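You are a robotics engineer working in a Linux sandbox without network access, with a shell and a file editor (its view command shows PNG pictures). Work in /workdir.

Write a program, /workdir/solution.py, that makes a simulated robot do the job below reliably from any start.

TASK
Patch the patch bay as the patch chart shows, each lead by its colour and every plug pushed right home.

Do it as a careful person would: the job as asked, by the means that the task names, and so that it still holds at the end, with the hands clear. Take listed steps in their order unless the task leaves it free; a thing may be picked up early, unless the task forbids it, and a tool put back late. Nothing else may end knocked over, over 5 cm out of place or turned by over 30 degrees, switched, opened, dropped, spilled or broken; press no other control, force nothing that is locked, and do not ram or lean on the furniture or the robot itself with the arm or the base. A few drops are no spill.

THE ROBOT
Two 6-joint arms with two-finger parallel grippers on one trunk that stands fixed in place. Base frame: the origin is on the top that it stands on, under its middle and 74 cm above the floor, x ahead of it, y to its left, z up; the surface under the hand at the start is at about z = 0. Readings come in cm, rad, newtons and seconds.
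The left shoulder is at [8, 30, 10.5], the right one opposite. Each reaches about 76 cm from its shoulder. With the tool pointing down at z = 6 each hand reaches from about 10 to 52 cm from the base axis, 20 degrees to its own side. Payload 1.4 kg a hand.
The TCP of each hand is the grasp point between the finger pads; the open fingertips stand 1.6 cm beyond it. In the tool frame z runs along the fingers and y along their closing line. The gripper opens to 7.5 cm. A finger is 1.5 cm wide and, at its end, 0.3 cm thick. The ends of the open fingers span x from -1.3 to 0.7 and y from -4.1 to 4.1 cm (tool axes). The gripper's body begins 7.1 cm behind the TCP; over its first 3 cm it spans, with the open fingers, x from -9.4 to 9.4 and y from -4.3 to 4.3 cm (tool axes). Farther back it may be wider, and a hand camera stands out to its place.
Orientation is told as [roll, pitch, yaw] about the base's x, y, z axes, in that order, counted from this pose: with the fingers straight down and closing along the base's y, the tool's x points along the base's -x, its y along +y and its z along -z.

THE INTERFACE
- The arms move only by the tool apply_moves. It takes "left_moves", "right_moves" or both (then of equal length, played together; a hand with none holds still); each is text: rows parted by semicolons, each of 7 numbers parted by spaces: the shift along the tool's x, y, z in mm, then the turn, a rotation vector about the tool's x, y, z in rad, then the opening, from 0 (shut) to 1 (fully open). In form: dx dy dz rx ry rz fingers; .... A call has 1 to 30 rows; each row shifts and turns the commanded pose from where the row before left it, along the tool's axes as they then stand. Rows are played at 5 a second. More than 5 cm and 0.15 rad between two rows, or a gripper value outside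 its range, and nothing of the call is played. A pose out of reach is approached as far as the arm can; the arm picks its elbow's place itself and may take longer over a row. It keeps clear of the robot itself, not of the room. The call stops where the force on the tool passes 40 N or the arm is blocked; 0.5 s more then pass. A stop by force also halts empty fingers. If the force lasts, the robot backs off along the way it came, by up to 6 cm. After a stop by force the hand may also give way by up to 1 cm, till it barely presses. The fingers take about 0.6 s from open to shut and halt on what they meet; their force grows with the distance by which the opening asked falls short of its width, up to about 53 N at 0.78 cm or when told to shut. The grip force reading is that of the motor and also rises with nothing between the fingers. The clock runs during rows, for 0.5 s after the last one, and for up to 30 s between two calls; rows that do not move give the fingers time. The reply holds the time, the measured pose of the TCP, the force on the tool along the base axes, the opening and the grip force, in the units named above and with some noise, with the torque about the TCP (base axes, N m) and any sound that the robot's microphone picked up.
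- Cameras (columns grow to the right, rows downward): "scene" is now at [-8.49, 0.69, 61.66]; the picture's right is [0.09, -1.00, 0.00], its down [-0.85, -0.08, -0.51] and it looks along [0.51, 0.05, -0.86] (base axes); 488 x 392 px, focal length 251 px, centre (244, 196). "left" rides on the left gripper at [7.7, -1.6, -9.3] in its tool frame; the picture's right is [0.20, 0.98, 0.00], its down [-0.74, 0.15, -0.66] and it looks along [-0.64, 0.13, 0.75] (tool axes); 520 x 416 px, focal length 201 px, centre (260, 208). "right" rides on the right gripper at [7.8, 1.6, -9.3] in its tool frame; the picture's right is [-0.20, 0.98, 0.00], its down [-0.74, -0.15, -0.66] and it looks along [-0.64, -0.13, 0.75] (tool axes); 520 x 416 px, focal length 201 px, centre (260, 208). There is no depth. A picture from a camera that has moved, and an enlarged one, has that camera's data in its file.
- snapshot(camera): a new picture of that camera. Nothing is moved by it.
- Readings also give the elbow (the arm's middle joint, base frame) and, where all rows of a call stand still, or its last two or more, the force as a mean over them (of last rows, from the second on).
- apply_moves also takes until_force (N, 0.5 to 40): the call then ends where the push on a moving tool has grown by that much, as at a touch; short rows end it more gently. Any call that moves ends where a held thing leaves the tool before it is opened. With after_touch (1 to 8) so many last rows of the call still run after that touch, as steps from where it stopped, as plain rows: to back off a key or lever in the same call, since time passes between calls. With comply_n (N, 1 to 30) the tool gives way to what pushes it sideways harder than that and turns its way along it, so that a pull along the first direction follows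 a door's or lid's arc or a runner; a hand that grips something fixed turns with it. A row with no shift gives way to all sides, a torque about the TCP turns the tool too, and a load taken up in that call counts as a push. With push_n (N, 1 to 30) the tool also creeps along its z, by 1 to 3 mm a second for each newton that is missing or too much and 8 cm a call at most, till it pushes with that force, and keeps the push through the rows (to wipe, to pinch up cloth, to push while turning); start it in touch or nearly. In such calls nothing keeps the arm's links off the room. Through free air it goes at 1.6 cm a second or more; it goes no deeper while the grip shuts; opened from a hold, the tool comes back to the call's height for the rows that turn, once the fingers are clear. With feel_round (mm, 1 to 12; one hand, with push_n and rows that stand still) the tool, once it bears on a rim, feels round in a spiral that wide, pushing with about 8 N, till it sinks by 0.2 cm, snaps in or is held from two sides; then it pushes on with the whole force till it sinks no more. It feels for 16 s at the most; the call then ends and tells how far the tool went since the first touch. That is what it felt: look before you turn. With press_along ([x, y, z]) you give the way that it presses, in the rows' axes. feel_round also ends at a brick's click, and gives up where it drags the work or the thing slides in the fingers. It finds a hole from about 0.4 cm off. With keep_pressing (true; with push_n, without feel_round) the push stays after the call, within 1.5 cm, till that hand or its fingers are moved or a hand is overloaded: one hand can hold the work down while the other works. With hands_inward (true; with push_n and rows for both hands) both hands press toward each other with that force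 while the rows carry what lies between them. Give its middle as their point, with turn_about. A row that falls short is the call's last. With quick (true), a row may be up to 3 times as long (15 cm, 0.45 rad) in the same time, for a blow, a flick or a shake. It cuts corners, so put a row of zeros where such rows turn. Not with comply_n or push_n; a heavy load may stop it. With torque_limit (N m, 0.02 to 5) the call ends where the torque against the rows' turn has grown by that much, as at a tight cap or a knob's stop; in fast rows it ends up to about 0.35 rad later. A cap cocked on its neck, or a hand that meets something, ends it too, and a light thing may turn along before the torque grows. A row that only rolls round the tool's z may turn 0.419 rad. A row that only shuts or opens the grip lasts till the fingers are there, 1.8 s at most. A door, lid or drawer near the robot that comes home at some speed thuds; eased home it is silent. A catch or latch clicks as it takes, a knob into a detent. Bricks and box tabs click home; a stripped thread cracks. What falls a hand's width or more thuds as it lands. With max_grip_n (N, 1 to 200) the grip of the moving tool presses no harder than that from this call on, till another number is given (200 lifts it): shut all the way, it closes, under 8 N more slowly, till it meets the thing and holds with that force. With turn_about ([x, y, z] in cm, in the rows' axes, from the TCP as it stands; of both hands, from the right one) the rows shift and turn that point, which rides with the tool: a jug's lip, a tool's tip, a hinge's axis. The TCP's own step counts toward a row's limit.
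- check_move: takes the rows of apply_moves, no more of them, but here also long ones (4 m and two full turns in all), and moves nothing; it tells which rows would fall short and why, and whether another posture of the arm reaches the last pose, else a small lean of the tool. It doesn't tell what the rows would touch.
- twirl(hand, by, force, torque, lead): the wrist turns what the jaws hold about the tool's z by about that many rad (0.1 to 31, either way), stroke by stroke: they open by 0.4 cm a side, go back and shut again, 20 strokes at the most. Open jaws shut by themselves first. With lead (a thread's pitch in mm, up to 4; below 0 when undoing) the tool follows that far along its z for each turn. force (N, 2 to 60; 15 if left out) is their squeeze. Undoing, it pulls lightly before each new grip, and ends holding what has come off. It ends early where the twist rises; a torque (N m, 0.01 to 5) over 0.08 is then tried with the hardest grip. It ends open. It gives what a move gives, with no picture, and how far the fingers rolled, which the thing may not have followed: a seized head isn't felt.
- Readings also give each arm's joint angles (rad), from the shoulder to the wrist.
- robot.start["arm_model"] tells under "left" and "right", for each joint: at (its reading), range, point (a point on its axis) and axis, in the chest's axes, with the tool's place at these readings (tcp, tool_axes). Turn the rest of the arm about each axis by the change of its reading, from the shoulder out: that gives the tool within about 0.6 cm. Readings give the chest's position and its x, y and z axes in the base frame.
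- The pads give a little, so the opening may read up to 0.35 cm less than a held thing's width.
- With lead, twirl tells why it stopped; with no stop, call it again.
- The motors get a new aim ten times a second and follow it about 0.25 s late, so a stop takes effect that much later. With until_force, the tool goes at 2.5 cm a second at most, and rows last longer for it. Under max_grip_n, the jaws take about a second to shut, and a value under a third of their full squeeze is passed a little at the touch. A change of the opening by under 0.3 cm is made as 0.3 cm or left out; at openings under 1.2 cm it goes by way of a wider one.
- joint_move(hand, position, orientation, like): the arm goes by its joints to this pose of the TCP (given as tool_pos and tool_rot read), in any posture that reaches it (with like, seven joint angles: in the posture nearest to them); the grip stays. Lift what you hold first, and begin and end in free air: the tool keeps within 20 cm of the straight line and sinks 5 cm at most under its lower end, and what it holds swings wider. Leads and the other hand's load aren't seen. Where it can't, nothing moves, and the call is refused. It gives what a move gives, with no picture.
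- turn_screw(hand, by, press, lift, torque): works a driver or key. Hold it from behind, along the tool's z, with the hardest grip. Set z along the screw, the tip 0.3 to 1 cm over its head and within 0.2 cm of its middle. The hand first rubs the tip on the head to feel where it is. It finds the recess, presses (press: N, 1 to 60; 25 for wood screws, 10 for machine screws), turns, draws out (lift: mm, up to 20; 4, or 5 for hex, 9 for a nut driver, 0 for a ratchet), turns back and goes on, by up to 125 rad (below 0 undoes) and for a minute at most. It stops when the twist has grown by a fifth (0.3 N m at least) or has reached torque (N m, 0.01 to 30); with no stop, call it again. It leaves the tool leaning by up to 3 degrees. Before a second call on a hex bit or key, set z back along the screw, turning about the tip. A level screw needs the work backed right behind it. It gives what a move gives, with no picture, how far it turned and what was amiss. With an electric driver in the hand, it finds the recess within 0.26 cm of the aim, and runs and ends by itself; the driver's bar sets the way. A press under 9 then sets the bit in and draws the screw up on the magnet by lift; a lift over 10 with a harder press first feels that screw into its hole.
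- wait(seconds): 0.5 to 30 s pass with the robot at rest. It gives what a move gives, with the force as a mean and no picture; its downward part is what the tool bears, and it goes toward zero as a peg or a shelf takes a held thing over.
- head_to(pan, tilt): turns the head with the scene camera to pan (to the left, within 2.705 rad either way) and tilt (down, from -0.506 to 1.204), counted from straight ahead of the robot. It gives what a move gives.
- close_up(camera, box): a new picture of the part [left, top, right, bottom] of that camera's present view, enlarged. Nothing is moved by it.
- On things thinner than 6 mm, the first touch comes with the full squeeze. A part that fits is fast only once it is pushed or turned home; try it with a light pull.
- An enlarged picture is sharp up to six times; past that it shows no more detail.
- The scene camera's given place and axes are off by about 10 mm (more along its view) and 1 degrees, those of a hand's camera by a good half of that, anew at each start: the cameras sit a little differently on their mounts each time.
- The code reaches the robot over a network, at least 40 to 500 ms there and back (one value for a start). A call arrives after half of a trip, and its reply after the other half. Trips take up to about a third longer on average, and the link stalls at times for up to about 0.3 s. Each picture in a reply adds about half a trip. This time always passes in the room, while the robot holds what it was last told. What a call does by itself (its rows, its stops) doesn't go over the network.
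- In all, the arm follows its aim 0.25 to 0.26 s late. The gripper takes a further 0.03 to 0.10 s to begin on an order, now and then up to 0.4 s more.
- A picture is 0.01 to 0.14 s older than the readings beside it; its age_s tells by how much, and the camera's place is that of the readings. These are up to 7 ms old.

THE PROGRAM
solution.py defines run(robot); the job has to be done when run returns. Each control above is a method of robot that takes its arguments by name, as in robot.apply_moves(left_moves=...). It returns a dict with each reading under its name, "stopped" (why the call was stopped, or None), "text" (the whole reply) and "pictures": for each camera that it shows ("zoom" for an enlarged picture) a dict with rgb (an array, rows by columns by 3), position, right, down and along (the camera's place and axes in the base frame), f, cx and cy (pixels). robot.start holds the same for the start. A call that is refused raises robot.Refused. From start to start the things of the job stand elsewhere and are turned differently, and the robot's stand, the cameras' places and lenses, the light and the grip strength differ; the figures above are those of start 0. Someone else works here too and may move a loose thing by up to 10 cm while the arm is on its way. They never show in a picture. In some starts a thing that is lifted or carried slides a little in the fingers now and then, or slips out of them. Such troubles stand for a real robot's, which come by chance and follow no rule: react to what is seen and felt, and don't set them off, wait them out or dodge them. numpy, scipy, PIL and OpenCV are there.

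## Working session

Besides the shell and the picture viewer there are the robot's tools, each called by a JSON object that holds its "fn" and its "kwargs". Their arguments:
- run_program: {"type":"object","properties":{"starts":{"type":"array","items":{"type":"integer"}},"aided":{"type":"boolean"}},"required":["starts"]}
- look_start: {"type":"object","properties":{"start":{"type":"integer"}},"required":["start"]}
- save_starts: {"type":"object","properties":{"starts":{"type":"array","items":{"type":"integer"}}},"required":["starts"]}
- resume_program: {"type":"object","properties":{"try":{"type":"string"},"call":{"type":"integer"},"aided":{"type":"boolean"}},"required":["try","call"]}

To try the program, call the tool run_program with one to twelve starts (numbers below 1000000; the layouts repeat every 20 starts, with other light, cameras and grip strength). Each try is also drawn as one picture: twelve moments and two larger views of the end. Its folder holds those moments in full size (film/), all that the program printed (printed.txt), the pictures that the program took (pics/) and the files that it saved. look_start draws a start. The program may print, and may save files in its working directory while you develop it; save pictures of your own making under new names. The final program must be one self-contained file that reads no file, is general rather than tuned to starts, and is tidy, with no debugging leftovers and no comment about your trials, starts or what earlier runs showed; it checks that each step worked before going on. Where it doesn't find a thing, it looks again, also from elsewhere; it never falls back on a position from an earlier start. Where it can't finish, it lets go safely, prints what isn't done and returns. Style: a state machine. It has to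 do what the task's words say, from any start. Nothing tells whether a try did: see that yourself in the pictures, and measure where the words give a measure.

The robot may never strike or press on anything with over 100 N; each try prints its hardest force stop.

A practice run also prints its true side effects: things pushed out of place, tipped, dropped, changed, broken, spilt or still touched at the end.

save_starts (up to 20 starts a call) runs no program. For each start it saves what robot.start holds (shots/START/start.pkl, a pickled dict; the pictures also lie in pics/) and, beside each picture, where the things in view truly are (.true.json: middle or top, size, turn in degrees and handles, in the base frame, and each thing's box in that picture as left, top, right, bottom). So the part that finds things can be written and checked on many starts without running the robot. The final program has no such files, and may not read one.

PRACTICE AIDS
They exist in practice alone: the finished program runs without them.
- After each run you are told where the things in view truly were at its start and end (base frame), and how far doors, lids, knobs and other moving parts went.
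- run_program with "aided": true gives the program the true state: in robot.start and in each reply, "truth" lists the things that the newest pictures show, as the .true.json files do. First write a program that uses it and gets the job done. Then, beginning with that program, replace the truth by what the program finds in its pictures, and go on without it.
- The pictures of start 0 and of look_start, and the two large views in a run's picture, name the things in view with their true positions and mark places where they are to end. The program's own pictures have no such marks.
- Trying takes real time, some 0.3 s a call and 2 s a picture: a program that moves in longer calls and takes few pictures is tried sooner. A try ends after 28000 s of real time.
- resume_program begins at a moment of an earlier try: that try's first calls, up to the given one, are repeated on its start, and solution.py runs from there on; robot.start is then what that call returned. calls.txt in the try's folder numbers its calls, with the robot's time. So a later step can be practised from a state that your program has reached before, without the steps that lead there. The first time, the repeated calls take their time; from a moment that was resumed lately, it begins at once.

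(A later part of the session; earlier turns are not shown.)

```bash
cd /workdir && ls && cat build.sh && cat t.py && cat src/x_debug.py && wc -l src/*.py && ls runs | tail -20
```

```text
build.sh
ed.py
ex.py
kin.py
kin2.py
lib0.py
lib1.py
log.txt
mont.py
mt.py
pic.py
pics
runs
shots
sm.py
solution.py
src
start0
t.py
v
#!/bin/bash
cd /workdir
if [ "$1" = final ]; then cat src/[a-k]_*.py | grep -v '#DBG' > solution.py; else cat src/[a-y]_*.py $1 > solution.py; fi
python -m pyflakes solution.py 2>/dev/null; python -c "import solution"
_survey=Patcher.survey
def _s(self):
    if len(self.room.seated)>=4 or sum(self.setbacks.values())>=5: return State.DONE
    if self.link.readings['clock']<20: self.setbacks['white']=-3
    return _survey(self)
Patcher.survey=_s
Patcher.report=lambda s:None
print=lambda *a:None


import os
np.set_printoptions(precision=2, suppress=True, linewidth=250)
_LOG = None
_N = [0]
def _fmt(x):
    if isinstance(x, (float, np.floating)): return '%.2f' % x
    if isinstance(x, (tuple, list)): return '(' + ' '.join(_fmt(y) for y in x) + ')'
    return str(x)
def note(*a):
    global _LOG
    if _LOG is None: _LOG = open('log.txt', 'w')
    print(*[_fmt(x) for x in a], file=_LOG, flush=True)
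def note_move(arm, r):
    ex = [l[:160] for l in r['text'].split('\n') if not l.startswith(('clock', 'left_', 'right_', 'chest', 'head', 'left joints', 'right joints'))]
    note('  mv', '%.1f' % r['clock'], arm.hand[0], arm.pose.p, 'lag', arm.aim.p - arm.pose.p, 'F', np.round(r[arm.hand + '_force']).astype(int), 'gap', arm.gap, *ex)
def mark(view, tag, plugs=(), panel=None, mouth=None, points=(), whole=False):
    im = np.clip(view.rgb[:, :, ::-1] * 1.35, 0, 255).astype(np.uint8).copy(); col = (255, 255, 0)
    ip = lambda p: tuple(int(np.clip(round(x * 16), -1e6, 1e6)) for x in p)
    for p in plugs:
        for pr in (BARREL, PIN):
            c, _ = outline(view, pr, p.centre, p.axis); cv2.polylines(im, [np.round(c * 16).astype(np.int32)], True, col, 1, cv2.LINE_AA, 4)
    if panel is not None:
        for j in JACKS.reshape(-1, 3):
            c = view.project(panel.p + (j + 0.33 * heading(np.arange(0, 360, 30))) @ panel.R.T)
            cv2.polylines(im, [np.round(np.clip(c, -9999, 9999) * 16).astype(np.int32)], True, (255, 0, 255), 1, cv2.LINE_AA, 4)
    for p in points: cv2.circle(im, ip(p), 40, col, 1, cv2.LINE_AA, 4)
    _N[0] += 1
    cv2.imwrite('m%03d_%s.jpg' % (_N[0], tag), im, [cv2.IMWRITE_JPEG_QUALITY, 88]); note('  pic', _N[0], tag)
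   75 src/a_head.py
   95 src/b_view.py
  185 src/c_plug.py
   98 src/d_bay.py
   96 src/e_chart.py
  211 src/f_arm.py
  272 src/g_plan.py
  293 src/h_eyes.py
  424 src/k_job.py
   30 src/x_debug.py
 1779 total
016_start0
017_start0
018_start0
019_start0
020_start0
021_start0
022_start0
023_start0
024_start0
024_start7
025_start0
026_start0
027_start0
027_start1
027_start2
027_start3
028_start0
028_start1
028_start2
028_start3
```

```bash
cd /workdir && cat src/k_job.py
```

```text
# ---------------------------------------------------------------- the job

PUSHES = (14, 18, 22, 24, 26, 26)      # newtons, one for each round of rocking
TRIES = 7                              # setbacks that one lead may cost


class State(enum.Enum):
    SET_UP = enum.auto()
    SURVEY = enum.auto()
    APPROACH = enum.auto()
    PICK = enum.auto()
    FREE = enum.auto()
    SHIFT = enum.auto()
    HAND_OVER = enum.auto()
    AIM = enum.auto()
    ENTER = enum.auto()
    PRESS = enum.auto()
    RELEASE = enum.auto()
    RECOVER = enum.auto()
    DONE = enum.auto()


class Patcher:
    """The state machine. Each state is a method that returns the next one."""

    def __init__(self, robot):
        self.link = Link(robot)
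        self.arms = {arm.side: arm for arm in (Arm(self.link, 'left'), Arm(self.link, 'right'))}
        self.room = Room(Pose(np.array([200.0, 0, PANEL_Z]), np.eye(3)), [])
        self.head = self.chart = self.print_ = None
        self.setbacks = Counter()
        self.colour = self.jack = self.plug = self.by_pin = self.giver = self.grasp = None
        self.held = self.target = self.yaw = None
        self.handled = set()   # leads that have been picked up
        self.catches = {}      # where a lead is caught under the bay, by colour
        self.bias = np.zeros(3)
        self.carried = {}      # the plug that a hand holds, in its axes, by side

    def run(self):
        state = State.SET_UP
        while state is not State.DONE:
            note('=====', state.name, self.colour, self.jack, self.link.readings['clock'])  #DBG
            try:
                state = getattr(self, state.name.lower())()
            except (Setback, self.link.robot.Refused) as trouble:
                print(f'{state.name}: {trouble}')
                note('SETBACK', state.name, trouble)  #DBG
                self.setbacks[self.colour] += 1
                state = State.RECOVER
        self.report()

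    def report(self):
        if self.chart is None:
            print('Not done: the bay and its chart were not made out, so nothing is patched.')
            return
        left = [f'{colour} in {("back", "front")[row]} jack {column + 1}'
                for colour in self.chart for row, column in self.open_jacks(colour)]
        print('Not done: ' + ', '.join(left) if left else 'All leads are patched.')

    # -- helpers

    def open_jacks(self, colour):
        """The jacks that a lead still has to go into; the front one first, which leaves it more slack."""
        return [jack for jack in ((1, self.chart[colour][1]), (0, self.chart[colour][0])) if jack not in self.room.seated]

    def tether(self):
        """The top of the present lead's other plug, if that is plugged in."""
        return next((self.room.mouth(jack) + 4 * UP for jack, colour in self.room.seated.items()
                     if colour == self.colour), None)

    def leash(self, arm):
        """The point that holds the present lead, and how far from it the hand may lay its plug."""
        if self.colour in self.catches:
            return self.catches[self.colour], flat_distance(self.catches[self.colour], arm.pose.p) - 1
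        return (arm.pose.p, np.inf) if self.tether() is None else (self.tether(), TETHER - 4)

    def travel(self, arm, goal):
        gap = max(arm.gap, arm.opening * STROKE)
        arm.follow(route(self.room, arm.side, arm.pose, goal, gap, self.carried.get(arm.side)))

    def park(self, arm):
        goal = Pose(np.array([26.0, 30.0 * arm.side, 32.0]), tool_axes(0, 65))
        if np.linalg.norm(arm.pose.p - goal.p) > 3:
            self.travel(arm, goal)

    def back_off(self, arm, shift):
        arm.glide(eased(arm.side, shifted(arm.pose, shift)), 2.0)

    def lay_down(self, arm):
        """Puts the hand's plug on the table where it can be picked up again."""
        held = self.carried[arm.side]
        lay = resting_pose(self.room, arm.side, arm.pose, held, *self.leash(arm))
        if lay is None:
            raise Setback('there is no free place for the plug')
        self.travel(arm, shifted(lay, 2.5 * UP))
        arm.glide(lay, 1.0)
        arm.grip(BARREL_GAP)
        del self.carried[arm.side]
        self.back_off(arm, 4 * UP)

    def check_grip(self, arm, low, high):
        if not low < arm.gap < high:
            self.carried.pop(arm.side, None)
            raise Setback(f"the {arm.hand} hand hasn't got the {self.colour} plug: its fingers are {arm.gap} cm apart")

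    # -- states

    def set_up(self):
        """Clears the view, then reads the bay and the chart."""
        for arm in self.arms.values():
            self.park(arm)
            for lean in (-0.3, -0.3, None):
                if calibrate(arm) or lean is None:
                    break
                arm.glide(Pose(arm.pose.p, arm.pose.R @ turn([0, -lean, 0])))
        self.head = Head(self.link, HEAD_TILT - 0.08 * self.setbacks[None])
        panel, view = self.head.find_bay(blank_print(), JACK_PATCHES)
        self.print_ = top_view(view, view.grey, panel, PRINT_HALF, PRINT_SCALE)[0]
        bay = self.head.set_level(panel)
        self.room = Room(bay, [table_edge(self.head.lens, side) for side in (1, -1)])
        self.chart = self.head.read_chart()
        print('Chart (back jack, front jack):', {colour: (a + 1, b + 1) for colour, (a, b) in self.chart.items()})
        note('edges', self.room.edges)  #DBG
        return State.SURVEY

    def survey(self):
        """Checks the bay, finds the loose plugs and chooses the next one."""
        self.colour = None
        for arm in self.arms.values():
            self.park(arm)
        self.check_bay()
        wanted = [colour for colour in self.chart if self.open_jacks(colour) and self.setbacks[colour] < TRIES]
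        if not wanted:
            return State.DONE
        views = [self.head.look(np.array([[x, y * side, 0] for x in (8, 50) for y in (-4, 50)])) for side in (1, -1)]
        self.room.loose = [(colour, plug) for colour in self.chart if self.open_jacks(colour) for plug in best_apart(
            [plug for view in views for plug in lying_plugs(view, self.room, colour)])[:len(self.open_jacks(colour))]]
        for view in views: mark(view, 'survey', [p for _, p in self.room.loose], whole=True)  #DBG
        note('loose', [(c, p.centre.round(1).tolist(), round(bearing(p.axis)), round(p.score, 2)) for c, p in self.room.loose])  #DBG
        self.find_catches()
        choices = []
        for colour, plug in self.room.loose:
            caught = colour in self.catches
            for by_pin in (False,) if caught else (True, False):
                grasp = best_grasp(self.room, plug, (1, -1), by_pin)
                if grasp is not None and colour in wanted:
                    cost = grasp.cost + self.setbacks[colour] + 12 * max(0.6 - plug.score, 0)
                    if caught:
                        cost += 0.3 * flat_distance(plug.centre, self.catches[colour]) - 12
                    else:
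                        cost += 2.5 * (not by_pin) + 4 * len(self.open_jacks(colour)) + 0.04 * abs(plug.centre[1])
                    choices.append((cost, colour, plug, by_pin, self.arms[grasp.side]))
        if not choices:
            self.colour = min(wanted, key=lambda colour: self.setbacks[colour])
            raise Setback(f'no {self.colour} plug is in view and within reach')
        _, self.colour, self.plug, self.by_pin, self.giver = min(choices, key=lambda choice: choice[0])
        self.jack = self.open_jacks(self.colour)[0]
        return State.APPROACH

    def check_bay(self):
        """Finds the bay again, and takes a jack that shows empty off the list of those done."""
        panel, view = self.head.find_bay(self.print_, JACK_PATCHES + LABEL_PATCHES, self.room.bay)
        self.room.bay = level_pose(panel)
        mark(view, 'bay', panel=panel, whole=True)  #DBG
        for jack in list(self.room.seated):
            patch = (*JACKS[jack][:2], 1.0, 1.0)
            worths = match_patches(view, self.print_, [patch], panel, 0.25)[2]
            if worths.max(initial=0) > 0.85:
                print(f'The {self.room.seated.pop(jack)} plug has come out of its jack.')

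    def find_catches(self):
        """Notes which of the leads that lie as they were found run under the bay."""
        for colour in set(self.chart) - self.handled:
            found = [self.room.catch(plug) for other, plug in self.room.loose if other == colour]
            place, length = max(found, key=lambda catch: catch[1], default=(None, 0))
            self.catches.pop(colour, None)
            if length > 0:
                self.catches[colour] = place
        note('catches', self.catches)  #DBG

    def plan_grasp(self):
        """The grasp in the hand's own readings, which are off from the room by `bias`."""
        plug = self.plug._replace(centre=self.plug.centre - self.bias)
        for self.by_pin in ((True, False) if self.by_pin else (False,)):
            self.grasp = best_grasp(self.room, plug, [self.giver.side], self.by_pin, 0.0)
            if self.grasp is not None:
                note('grasp', self.by_pin, round(self.grasp.cost, 1), self.giver.hand, self.grasp.pose.p, self.grasp.pose.R[:, 2], self.grasp.gap, 'bias', self.bias)  #DBG
                return shifted(self.grasp.pose, self.bias)
        raise Setback(f'the {self.colour} plug lies where the {self.giver.hand} hand cannot take it')

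    def adopt_plug(self, seen):
        """Takes the hand's sight of the chosen plug for the last one; a small difference is put down to the readings."""
        bias = (self.bias + seen.centre - self.plug.centre) * [1, 1, 0]
        self.bias = bias if np.linalg.norm(bias) < 2.2 else np.zeros(3)
        self.room.loose = [(colour, plug) for colour, plug in self.room.loose if plug is not self.plug]
        self.plug = seen

    def approach(self):
        """Brings the hand over the plug, and follows the plug if it has been moved."""
        arm = self.giver
        arm.opening, self.bias = LOOKING_GAP / STROKE, np.zeros(3)
        for _ in range(3):
            pose = self.plan_grasp()
            hovers = [eased(arm.side, shifted(pose, pose.R @ [x, 0, z])) for x, z in ((-3.5, -7), (0, -7), (2, -7), (0, -11))]
            self.travel(arm, max(hovers, key=lambda hover: min(self.room.clearance(arm.side, hover, LOOKING_GAP), 1.5)))
            view, expected = arm.look().placed(arm.pose), self.plug
            found = lying_plugs(view, self.room, self.colour, expected.centre, 13)
            mark(view, 'hover', found, whole=True)  #DBG
            note('hover', [((p.centre - expected.centre).round(1).tolist(), round(bearing(p.axis)), round(p.score, 2)) for p in found])  #DBG
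            if not found:
                break
            seen = max(found, key=lambda plug: plug.score - 0.1 * min(flat_distance(plug.centre, expected.centre), 4))
            stayed = flat_distance(seen.centre, expected.centre) < 3 and abs(seen.axis @ expected.axis) > 0.9
            self.adopt_plug(seen._replace(axis=np.sign(seen.axis @ expected.axis) * seen.axis) if stayed else seen)
            if stayed:
                return State.PICK
        raise Setback(f"the {self.colour} plug isn't where it was seen")

    def line_up(self):
        """Holds the hand just over the plug till a close look agrees with where it is; gives the grasp."""
        arm, pose = self.giver, self.plan_grasp()
        for _ in range(3):
            above = shifted(pose, -2.5 * pose.R[:, 2])
            if self.room.clearance(arm.side, shifted(above, -self.bias), LOOKING_GAP) < 0:
                arm.opening = self.grasp.gap / STROKE
            if np.linalg.norm(rotvec(arm.pose.R.T @ pose.R)) > 0.6:
                self.travel(arm, eased(arm.side, shifted(above, 2 * UP)))
            arm.glide(above, 2.0)
            seen = sight_lying(arm, self.colour, self.plug)
            if seen is None:
                raise Setback(f"the {self.colour} plug isn't under the hand")
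            self.adopt_plug(seen)
            pose = self.plan_grasp()
            if np.linalg.norm(pose.p - 2.5 * pose.R[:, 2] - arm.pose.p) < 1.8 and np.linalg.norm(rotvec(arm.pose.R.T @ pose.R)) < 0.3:
                break
        return pose

    def pick(self):
        """Takes the plug by its pin, or by its barrel if it first has to be freed or laid elsewhere."""
        arm, pose = self.giver, self.line_up()
        width = (0.3, 0.8) if self.by_pin else (1.0, 1.6)
        arm.opening = self.grasp.gap / STROKE
        near = shifted(pose, -1.8 * pose.R[:, 2])
        arm.follow(steps(arm.pose, near, 0.6, 0.06) + steps(near, shifted(pose, -0.3 * UP), 0.6, 0.06), free=False)
        arm.grip(0)
        for further in (0.6, 1.1):
            if self.by_pin and 0.8 < arm.gap < 1.6:
                # The fingers' slanted edges have met the barrel.
                arm.grip(self.grasp.gap)
                goal = shifted(pose, further * heading(bearing(self.plug.axis)))
                arm.follow([shifted(goal, 0.6 * UP), shifted(goal, 0.6 * UP), goal, shifted(goal, -0.3 * UP)], free=False)
                arm.grip(0)
        self.check_grip(arm, *width)
        self.handled.add(self.colour)
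        self.carried[arm.side] = within(self.plug, pose)
        self.back_off(arm, 2.2 * UP - 0.5 * pose.R[:, 2])
        self.check_grip(arm, *width)
        if self.by_pin:
            return State.HAND_OVER
        return State.FREE if self.colour in self.catches else State.SHIFT

    def free(self):
        """Draws the lead out from under the bay. It is free once it follows the hand without holding it back."""
        arm = self.giver
        path = way_out(self.room, arm.side, arm.pose, self.carried[arm.side], self.catches[self.colour])
        arm.follow(path, free=False)
        held_back = flat_distance(arm.pose.p, path[-1].p)
        note('free', self.catches[self.colour], path[0].p, path[-1].p, held_back)  #DBG
        arm.relax()
        self.check_grip(arm, 1.0, 1.6)
        if held_back < 1.0:
            del self.catches[self.colour]
        return State.SHIFT

    def shift(self):
        """Lays a plug that is held by its barrel where its pin can be taken."""
        self.lay_down(self.giver)
        self.setbacks[self.colour] += 0.5
        return State.SURVEY

    def hand_over(self):
        """Stands the plug up and passes it to the other hand, which takes it by the barrel."""
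        giver, taker = self.giver, self.arms[-self.giver.side]
        way = meeting(self.room, giver.side, self.carried[giver.side], self.room.mouth(self.jack), self.tether())
        note('meeting', way.give.p, way.yaw)  #DBG
        self.travel(giver, way.give)
        self.check_grip(giver, 0.3, 0.8)
        if np.linalg.norm(giver.pose.p - way.give.p) > 2 and self.tether() is None:
            self.catches[self.colour] = self.room.catch(self.plug)[0]
            raise Setback(f'the {self.colour} lead is caught')
        plug = placed(self.carried[giver.side], giver.pose)
        planned = barrel_hold(plug, way.yaw)
        taker.opening = LOOKING_GAP / STROKE
        self.travel(taker, stand_off(planned, 5))
        for distance, reach in ((2.2, 3.5), (0, 1.5), (0, 1.2), (0, 1.2)):
            plug = sight_offered(taker, self.colour, plug, reach)
            if plug is None:
                raise Setback(f"the {self.colour} plug isn't standing in the {giver.hand} hand")
            seen = within(plug, taker.pose)
            if np.all(np.abs(seen.centre - HOLD) < [0.3, 0.25, 0.3]):
                break
            x, _, z = within(plug, planned).axis
            hold = barrel_hold(plug, way.yaw, np.clip(np.degrees(np.arctan2(x, z)), HOLD_ANGLE - 5, HOLD_ANGLE + 6))
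            taker.glide(stand_off(hold, distance), 1.0)
        else:
            seen = within(plug, taker.pose)
        taker.grip(0)
        self.check_grip(taker, 1.1, 1.5)
        giver.grip(LETTING_GAP)
        del self.carried[giver.side]
        self.carried[taker.side] = seen._replace(centre=seen.centre * [1, 0, 1], axis=unit(seen.axis * [1, 0, 1]))
        giver.glide(backed_off(giver.pose), 2.0)
        self.park(giver)
        self.held = Held(taker, self.colour, self.carried[taker.side])
        self.target = Target(taker, self.room, self.print_, self.jack)
        self.held.measure()
        return State.AIM

    def aim(self):
        """Brings the plug's tip square over its jack."""
        held, target, arm = self.held, self.target, self.held.arm
        for _ in range(3):
            self.carried[arm.side] = held.plug
            self.yaw = plugging_yaw(self.room, arm.side, self.jack, held.plug)
            self.travel(arm, target.pose(held.plug, self.yaw, 3.2))
            held.measure()
            target.search()
            if np.linalg.norm(target.offset(held.tip)[:2]) < 2.5:
                return State.ENTER
            self.room.bay = level_pose(target.panel)
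        raise Setback("the hand doesn't get over the jack")

    def come_down(self):
        """Lowers the tip to just over the jack, setting it right on the way."""
        held, target, arm = self.held, self.target, self.held.arm
        for _ in range(4):
            arm.glide(target.pose(held.plug, self.yaw, 1.7), 1.2)
            if target.look(held):
                held.measure()
            arm.glide(target.pose(held.plug, self.yaw, 0.7), 0.5)
            if not target.look(held) and np.linalg.norm(target.offset(held.tip)[:2]) < 0.22:
                return

    def depth(self):
        """How deep the pin is in its jack, by the last look."""
        return PIN_LENGTH - self.target.offset(self.held.root)[2]

    def enter(self):
        """Sets the tip into the jack's mouth. After a miss it sweeps any cable off the jack, and feels round."""
        held, target, arm = self.held, self.target, self.held.arm
        for attempt in range(6):
            self.come_down()

            def tip_at(height, aside=0.0):
                return target.pose(held.plug, self.yaw, height, aside)

            path = [tip_at(0.45), tip_at(0.3)]
            if attempt > 0 and attempt % 2 == 0:
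                side = 1.5 * heading(bearing(target.panel.R[:, 0]) + 45 + 90 * attempt / 2)
                path = [tip_at(0.8, side), tip_at(0.3, side)] + [tip_at(0.1, k * side) for k in np.linspace(1, -0.5, 7)]
                path += [tip_at(0.3, -0.2 * side), tip_at(0.3)]
            path += [tip_at(height) for height in (0, -0.3, -0.7, -1.1)]
            if attempt % 2:
                path += [tip_at(-1.1, 0.025 * k * heading(45 * k)) for k in range(1, 21)] + [tip_at(-1.1)]
            arm.follow(path, free=False)
            target.look(held)
            if self.depth() > 0.5 and np.linalg.norm(target.offset(held.root)[:2]) < 0.8:
                return State.PRESS
            self.back_off(arm, 2.0 * UP)
            held.measure()
        raise Setback(f"the {self.colour} plug doesn't find its jack")

    def press(self):
        """Rocks the plug about the jack's mouth under a growing push till it is home."""
        held, target, arm = self.held, self.target, self.held.arm
        for push in PUSHES:
            upright = target.pose(held.plug, self.yaw, -min(self.depth() + 1.2, PIN_LENGTH + 0.2))
            rocks = [np.radians(4) * heading(45 * k) for k in range(9)]
            path = [Pose(target.mouth + turn(w) @ (upright.p - target.mouth), turn(w) @ upright.R)
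                    for w in (np.zeros(3), *rocks, np.zeros(3))]
            arm.follow(path, push=-push * UP)
            snapped = 'snap' in arm.heard
            target.look(held)
            note('press', push, 'snap' * snapped, round(self.depth(), 2))  #DBG
            if self.depth() > PIN_LENGTH - 0.4 and snapped or self.depth() > PIN_LENGTH - 0.08 and push > 20:
                return State.RELEASE
        raise Setback(f"the {self.colour} plug doesn't go home")

    def release(self):
        """Lets go of the plug and makes sure that it stands home."""
        held, target, arm = self.held, self.target, self.held.arm
        arm.relax()
        arm.grip(LETTING_GAP)
        del self.carried[arm.side]
        self.room.seated[self.jack] = self.colour
        target.look(held)
        note('released', round(self.depth(), 2))  #DBG
        self.back_off(arm, arm.pose.R @ [0, 0, -3.0] + 4 * UP)
        return State.SURVEY

    def recover(self):
        """Frees both hands, laying a held plug on the table."""
        for arm in sorted(self.arms.values(), key=lambda arm: arm.side in self.carried):
            arm.relax()
            if arm.side in self.carried and arm.gap > 0.25:
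                held = self.carried[arm.side]
                try:
                    if placed(held, arm.pose).centre[2] < PANEL_Z + TIP + 1:
                        self.back_off(arm, 4.5 * UP)
                    self.lay_down(arm)
                except Setback as trouble:
                    print(f'RECOVER: {trouble}')
            self.carried.pop(arm.side, None)
            if arm.pose.p[2] < 25:
                arm.grip(LETTING_GAP)
                self.back_off(arm, arm.pose.R @ [1.0, 0, -4.0])
                self.park(arm)
        if self.setbacks[None] >= TRIES:
            return State.DONE
        return State.SET_UP if self.chart is None else State.SURVEY


def run(robot):
    Patcher(robot).run()
```

```bash
cd /workdir && cat src/a_head.py src/b_view.py src/c_plug.py
```

```text
"""Patches a patch bay as its chart shows.

One hand picks a lying plug by its pin and stands it up; the other takes it by the barrel, finds the
jack with its own camera and rocks the plug in under a firm push until it snaps home.
Lengths are in cm, in the robot's base frame unless a name says otherwise.
"""
import copy
import enum
import functools
import itertools
from collections import Counter, namedtuple

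import cv2
import numpy as np
from scipy.optimize import least_squares
from scipy.spatial.transform import Rotation

UP = np.array([0.0, 0.0, 1.0])

# A plug: a pin, then a barrel. It is told by the barrel's middle and the direction of the pin.
PIN_LENGTH, PIN_RADIUS = 3.0, 0.32
BARREL_HALF, BARREL_RADIUS = 1.6, 0.7
TIP = BARREL_HALF + PIN_LENGTH
# Their profiles, as (place along the axis, radius).
BARREL = [(-BARREL_HALF, 0.54), (0.18 - BARREL_HALF, BARREL_RADIUS), (BARREL_HALF - 0.02, BARREL_RADIUS)]
PIN = [(BARREL_HALF, PIN_RADIUS), (TIP - 0.14, PIN_RADIUS), (TIP, 0.2)]
Plug = namedtuple('Plug', 'centre axis score')

# The bay, in its own axes: x to the back, y to the left, z up, from the middle of the panel.
PANEL_Z = 5.8
BAY_HALF = np.array([6.7, 13.8])
JACKS = np.array([[[x, 10.0 - 4.0 * column, 0.0] for column in range(6)] for x in (2.5, -2.5)])
Pose = namedtuple('Pose', 'p R')


def unit(v):
    v = np.asarray(v, float)
    return v / np.linalg.norm(v, axis=-1, keepdims=True)


def turn(rotvec):
    return Rotation.from_rotvec(rotvec).as_matrix()


def rotvec(matrix):
    return Rotation.from_matrix(matrix).as_rotvec()


def turn_onto(a, b):
    """The smallest rotation that takes the unit vector a to b."""
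    w = np.cross(a, b)
    return turn(w * np.arctan2(np.linalg.norm(w), a @ b) / max(np.linalg.norm(w), 1e-9))


def heading(degrees):
    a = np.radians(degrees)
    return np.stack([np.cos(a), np.sin(a), 0 * a], -1)


def bearing(v):
    return float(np.degrees(np.arctan2(v[1], v[0])))


def about_z(degrees):
    return turn(np.radians(degrees) * UP)


def flat_distance(a, b):
    return float(np.hypot(a[0] - b[0], a[1] - b[1]))


def ramp(x, low, high):
    return np.clip((x - low) / (high - low), 0, 1)


# ---------------------------------------------------------------- pictures

# Colours as (log R/G, log B/G), counted from neutral grey.
HUES = {'red': (1.2, -0.19), 'blue': (-0.41, 0.61), 'yellow': (0.19, -1.54), 'green': (-0.76, -0.65)}
WOOD = np.array([0.11, -0.22])
COLOURS = (*HUES, 'white')


def log_colours(rgb, blur=0.8):
    return np.log(cv2.GaussianBlur(np.asarray(rgb, np.float32), (0, 0), blur) + 6)


def chroma(logs):
    return logs[..., [0, 2]] - logs[..., [1]]


def sample(image, uv):
    """Values of an image at pixel positions; those of its border beyond it."""
    points = np.asarray(uv, np.float32).reshape(-1, 2)
    count = len(points)
    points = np.resize(points, (-(-count // 512), 512, 2))
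    values = cv2.remap(image, points, None, cv2.INTER_LINEAR, borderMode=cv2.BORDER_REPLICATE)
    return values.reshape(-1, *image.shape[2:])[:count].reshape(*np.shape(uv)[:-1], *image.shape[2:])


class View:
    """A picture and its camera."""

    def __init__(self, picture, tone=0.0):
        self.rgb = np.asarray(picture['rgb'], np.float32)
        self.eye = np.array(picture['position'], float)
        self.axes = np.array([picture['right'], picture['down'], picture['along']], float)
        self.f = picture['f']
        self.middle = np.array([picture['cx'], picture['cy']]) - 0.5
        self.size = np.array(self.rgb.shape[1::-1])
        self.logs = (log_colours(self.rgb) - tone).astype(np.float32)
        self.grey = self.logs.mean(axis=2)

    def move(self, shift, rotation=np.eye(3), about=None):
        """Corrects the camera's pose."""
        about = self.eye if about is None else about
        self.eye = about + rotation @ (self.eye - about) + shift
        self.axes = self.axes @ rotation.T
        return self

    def within(self, pose):
        """The same view, told in the axes of a pose."""
        return copy.copy(self).move(-pose.p).move(0, pose.R.T, np.zeros(3))

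    def placed(self, pose):
        """A view that is told in a pose's axes, in the base frame."""
        return copy.copy(self).move(pose.p, pose.R, np.zeros(3))

    def project(self, points):
        d = (points - self.eye) @ self.axes.T
        return self.middle + self.f * d[..., :2] / np.maximum(d[..., 2:], 0.1)

    def shows(self, points, margin=0):
        uv = self.project(points)
        return np.all((uv >= margin) & (uv <= self.size - 1 - margin), axis=-1)

    def rays(self, uv):
        xy = (np.asarray(uv, float) - self.middle) / self.f
        return unit(xy @ self.axes[:2] + self.axes[2])

    def on_plane(self, uv, point, normal=UP):
        rays = self.rays(uv)
        return self.eye + rays * ((point - self.eye) @ normal / (rays @ normal))[..., None]

    def likeness(self, colour):
        """How much each pixel looks like a lead of that colour, from 0 to 1."""
        c = chroma(self.logs)
        if colour == 'white':
            towards_grey = 1 - c @ WOOD / (WOOD @ WOOD)
            like = ramp(towards_grey, 0.3, 0.65) * ramp(np.linalg.norm(c, axis=2), 0.36, 0.22)
            around = cv2.blur(self.grey, (int(self.f / 5) + 1,) * 2)
            lit = np.maximum(ramp(self.grey, -0.9, -0.45), ramp(self.grey - around, -0.1, 0.15) * ramp(self.grey, -1.5, -1.1))
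            return (like * lit).astype(np.float32)
        hue = np.array(HUES[colour])
        along = c @ hue / (hue @ hue)
        across = np.abs(c @ [-hue[1], hue[0]]) / (hue @ hue)
        low = 0.4 if colour == 'yellow' else 0.3
        return (ramp(along, low, low + 0.22) * ramp(across / np.maximum(along, 0.1), 0.5, 0.3)).astype(np.float32)


def white_balance(picture):
    """The log colour of a grey as bright as the table, from a picture that shows the table."""
    view = View(picture)
    spots = np.mgrid[12:42:0.5, -36:36:0.5, 0:1].reshape(3, -1).T
    logs = sample(view.logs, view.project(spots[view.shows(spots)]))
    logs = logs[(np.linalg.norm(chroma(logs) - [0.2, -0.4], axis=1) < 0.22) & (logs[:, 1] > np.median(logs[:, 1]) - 0.3)]
    red, blue = np.median(chroma(logs), axis=0) - WOOD
    return np.median(logs[:, 1]) + np.array([red, 0, blue])


# ---------------------------------------------------------------- plugs

def plug_scores(view, like, centres, axes, apart):
    """How well the picture shows a plug at each centre (rows) with each axis (columns).

    `apart` is how far a background of the plug's own colour counts against it.
    """
    sight = unit(centres - view.eye)[:, None]
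    across = np.cross(axes[None], sight)
    sine = np.maximum(np.linalg.norm(across, axis=-1, keepdims=True), 0.3)
    across = across / sine
    rim = BARREL_RADIUS * np.sqrt(1 - np.minimum(sine, 1) ** 2) / sine

    def pixels(along, side, beyond=0):
        along, side = (x.ravel() for x in np.meshgrid(along, side))
        along = along + np.sign(along) * beyond
        return view.project(centres[:, None, None] + along[..., None] * axes[None, :, None]
                            + side[:, None] * across[:, :, None])

    def edge(inner, outer):
        step = np.linalg.norm(sample(view.logs, inner) - sample(view.logs, outer), axis=-1)
        return (sample(like, inner) * ramp(step, 0.08, 0.35)).mean(axis=-1)

    body = np.linspace(-1.3, 1.3, 5)
    filled = sample(like, pixels(body, [-0.3, 0, 0.3])).mean(axis=-1)
    sides = [edge(pixels(body, [0.5 * s]), pixels(body, [0.92 * s])) for s in (-1, 1)]
    ends = edge(pixels([-1.35, 1.35], [-0.45, 0.45]), pixels([-1.9, 1.9], [-0.55, 0.55], 0.6 * rim))
    cable = sample(like, pixels([-2.0, -2.4, -2.8], [0], rim)).mean(axis=-1)
    pin = [2.2, 2.7, 3.2, 3.7]
    metal = sample(view.logs, pixels(pin, [-0.15, 0.15], 0.6 * rim))
    beside = sample(view.logs, pixels(pin, [-0.6, 0.6], 0.6 * rim))
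    stands_out = ramp(np.linalg.norm(metal - beside, axis=-1), 0.1, 0.5).mean(axis=-1)
    coloured = sample(like, pixels(pin, [-0.15, 0, 0.15], rim)).mean(axis=-1)
    barrel = filled * (0.3 * (sides[0] + sides[1]) + 0.2 * np.minimum(*sides) + 0.2 * ends)
    ahead, behind = (sample(like, pixels([s], np.linspace(-1.2, 1.2, 9), rim)).max(axis=-1) for s in (5.5, -5.5))
    around = [sample(like, pixels(body, [-1.15, 1.15])).mean(axis=-1),
              sample(like, pixels([-2.4, -2.9], [-0.6, 0.6], rim)).mean(axis=-1)]
    alone = (1 - apart * around[0]) * (1 - apart * around[1])
    return barrel * alone * (0.55 + 0.2 * cable + 0.17 * stands_out - 0.2 * coloured + 0.08 * (behind - ahead))


def find_plugs(view, colour, point, normal, axes, allowed, least=0.4, apart=0.7):
    """Plugs whose barrels lie in a plane, best first. `allowed` tells where to look in it."""
    like = view.likeness(colour)
    scale = view.f / np.linalg.norm(point - view.eye)
    width = max(2, int(0.5 * scale))
    solid = (cv2.blur(like, (width, width)) > 0.7) & (apart * cv2.blur(like, (7 * width, 7 * width)) < 0.5)
    stride = max(1, int(0.14 * scale))
    uv = np.argwhere(solid[::stride, ::stride])[:, ::-1] * stride
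    centres = view.on_plane(uv, point, normal)
    centres = centres[allowed(centres) & ((centres - view.eye) @ view.axes[2] > 0)]
    if not len(centres):
        return []
    scores = np.vstack([plug_scores(view, like, centres[i:i + 200], axes, apart)
                        for i in range(0, len(centres), 200)])
    found = []
    for i in np.argsort(-scores.max(axis=1)):
        if scores[i].max() < least:
            break
        if all(np.linalg.norm(centres[i] - other.centre) > 1.3 + abs(unit(centres[i] - other.centre) @ other.axis)
               for other in found):
            found.append(Plug(centres[i], axes[scores[i].argmax()], float(scores[i].max())))
    return found


def outline(view, profile, centre, axis):
    """Corners and outward normals of a round part's convex outline in a picture."""
    a = unit(np.cross(axis, centre - view.eye))
    angles = np.linspace(0, 2 * np.pi, 32, endpoint=False)[:, None]
    ring = np.cos(angles) * a + np.sin(angles) * np.cross(axis, a)
    uv = view.project(np.vstack([centre + along * axis + radius * ring for along, radius in profile]))
    corners = uv[cv2.convexHull(uv.astype(np.float32), returnPoints=False).ravel()]
    edges = unit(np.roll(corners, -1, axis=0) - corners)
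    normals = edges[:, ::-1] * [1, -1]
    return corners, normals * np.sign(np.sum(normals * (corners - corners.mean(axis=0))))


def outline_points(view, profile, centre, axis, count):
    """Evenly spaced points of that outline, with their normals."""
    corners, normals = outline(view, profile, centre, axis)
    sides = np.roll(corners, -1, axis=0) - corners
    lengths = np.linalg.norm(sides, axis=1)
    ends = np.cumsum(lengths)
    places = np.linspace(0, ends[-1], count, endpoint=False)
    side = np.searchsorted(ends, places, side='right')
    return corners[side] + (places - ends[side] + lengths[side])[:, None] * unit(sides)[side], normals[side]


def barrel_edges(view, like, plug, reach, held):
    """The barrel's edge in a picture, within `reach` cm of the plug's outline, and how much of it was sought."""
    points, normals = outline_points(view, BARREL, plug.centre, plug.axis, 260 if held else 130)
    scale = view.f / np.linalg.norm(plug.centre - view.eye)
    front = view.project(plug.centre + BARREL_HALF * plug.axis)
    ahead = unit(front - view.project(plug.centre))
    # The rim of the shaded rear face doesn't stand out, and fingers hide the sides of a held barrel.
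    sought = (normals @ ahead > -0.5) | (plug.axis @ unit(plug.centre - view.eye) < 0.25)
    if held:
        sought &= (front - points) @ ahead < 0.6 * scale
    points, normals = points[sought], normals[sought]
    offsets = np.arange(-reach * scale - 1, reach * scale + 1.01, 0.5)
    lines = points[:, None] + offsets[:, None] * normals[:, None]
    smooth = cv2.GaussianBlur(view.rgb, (0, 0), 1.0)
    near, far = normals[:, None], max(2.5, 0.1 * scale) * normals[:, None]
    slope = np.linalg.norm(sample(smooth, lines + near) - sample(smooth, lines - near), axis=-1)
    step = np.linalg.norm(sample(view.logs, lines + far) - sample(view.logs, lines - far), axis=-1)
    inside = sample(like, lines - far)
    worth = inside * ramp(step, 0.08, 0.3) * (1.1 - sample(like, lines + far))
    worth = cv2.GaussianBlur(worth.astype(np.float32), (0, 0), 3.0, sigmaY=0.6)
    merit = slope * worth * np.exp(-0.5 * (offsets / (reach * scale + 1)) ** 2)
    peak = (slope[:, 1:-1] >= slope[:, :-2]) & (slope[:, 1:-1] > slope[:, 2:])
    best = 1 + np.argmax(merit[:, 1:-1] * peak, axis=1)
    rows = np.arange(len(points))
    before, at, after = (slope[rows, best + k] for k in (-1, 0, 1))
    fine = np.clip(0.25 * (before - after) / np.minimum(before - 2 * at + after, -1e-6), -0.5, 0.5)
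    good = peak[rows, best - 1] & (inside[rows, best] > 0.4) & (step[rows, best] > 0.12)
    edges = points + (offsets[best] + fine)[:, None] * normals
    return edges[good & np.all((edges > 3) & (edges < view.size - 4), axis=1)], len(points)


def fit_plug(view, like, guess, doubt, reaches=(0.4, 0.25, 0.12, 0.08), held=False):
    """Fits the barrel's outline. `doubt` is the guess's error in cm and rad.

    The score is the share of the outline that the picture bears out.
    """
    scale = view.f / np.linalg.norm(guess.centre - view.eye)
    a = unit(np.cross(guess.axis, guess.centre - view.eye))
    tilts = np.array([a, np.cross(guess.axis, a)])

    def plug(x, score=0.0):
        return Plug(guess.centre + x[:3], unit(guess.axis + x[3:] @ tilts), score)

    def misses(x, points):
        corners, normals = outline(view, BARREL, *plug(x)[:2])
        return np.max(points @ normals.T - np.sum(corners * normals, axis=1), axis=1) / scale

    def residuals(x, points, noise):
        return np.r_[0.4 * np.arctan(misses(x, points) / noise), x[:3] / doubt[0], x[3:] / doubt[1]]

    x = np.zeros(5)
    for reach in reaches:
        points, sought = barrel_edges(view, like, plug(x), reach, held)
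        if len(points) < 20:
            return plug(x)
        x = least_squares(residuals, x, args=(points, reach / 4), x_scale=[1, 1, 1, 0.3, 0.3], max_nfev=25).x
    return plug(x, float(np.sum(np.abs(misses(x, points)) < 0.04) / sought))


def tip_worths(view, root, axes, swings):
    """How well a picture shows the pin's end for each axis from its root (rows), shifted sideways (columns)."""
    smooth = cv2.GaussianBlur(view.grey, (0, 0), 1.0)
    middle = axes[len(axes) // 2]
    tip = view.project(root + PIN_LENGTH * middle)
    scale = view.f / np.linalg.norm(root + PIN_LENGTH * middle - view.eye)
    ahead = unit(tip - view.project(root))
    shifts = (view.project(root + PIN_LENGTH * (middle + swings)) - tip)[:, None]

    def edges(points, normals):
        reach = max(1.5, 0.03 * scale) * normals
        step = sample(smooth, points + shifts + reach) - sample(smooth, points + shifts - reach)
        return np.maximum(np.tanh(step / 0.12), 0.6 * np.tanh(-step / 0.25)).mean(axis=1)

    worths = []
    for axis in axes:
        points, normals = outline_points(view, PIN, root - BARREL_HALF * axis, axis, 150)
        short = ((points @ ahead).max() - points @ ahead) / scale
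        end, side = normals @ ahead > 0.35, (np.abs(normals @ ahead) < 0.35) & (short < 0.8)
        worths.append(0.6 * edges(points[end], normals[end]) + 0.4 * edges(points[side], normals[side])
                      - 0.3 * edges(points[side] + 0.8 * scale * ahead, normals[side]))
    return np.array(worths)


def aim_at_tip(views, plug, spread):
    """The plug with its axis through the pin's tip, and how clearly pictures from one place show that tip.

    The barrel's outline hardly tells how the plug leans toward the camera; the pin's length does.
    """
    root = plug.centre + BARREL_HALF * plug.axis
    aside = unit(np.cross(plug.axis, root - views[-1].eye))
    leans = np.linspace(-2.5 * spread, 2.5 * spread, 61)
    axes = turn(leans[:, None] * aside) @ plug.axis
    swings = np.linspace(-spread, spread, 41)[:, None] * aside
    worths = np.mean([tip_worths(view, root, axes, swings) for view in views], axis=0)
    i, j = np.unravel_index(np.argmax(worths - 0.03 * (leans[:, None] / spread) ** 2), worths.shape)
    axis = unit(axes[i] + swings[j])
    return Plug(root - BARREL_HALF * axis, axis, float(worths[i, j]))
```

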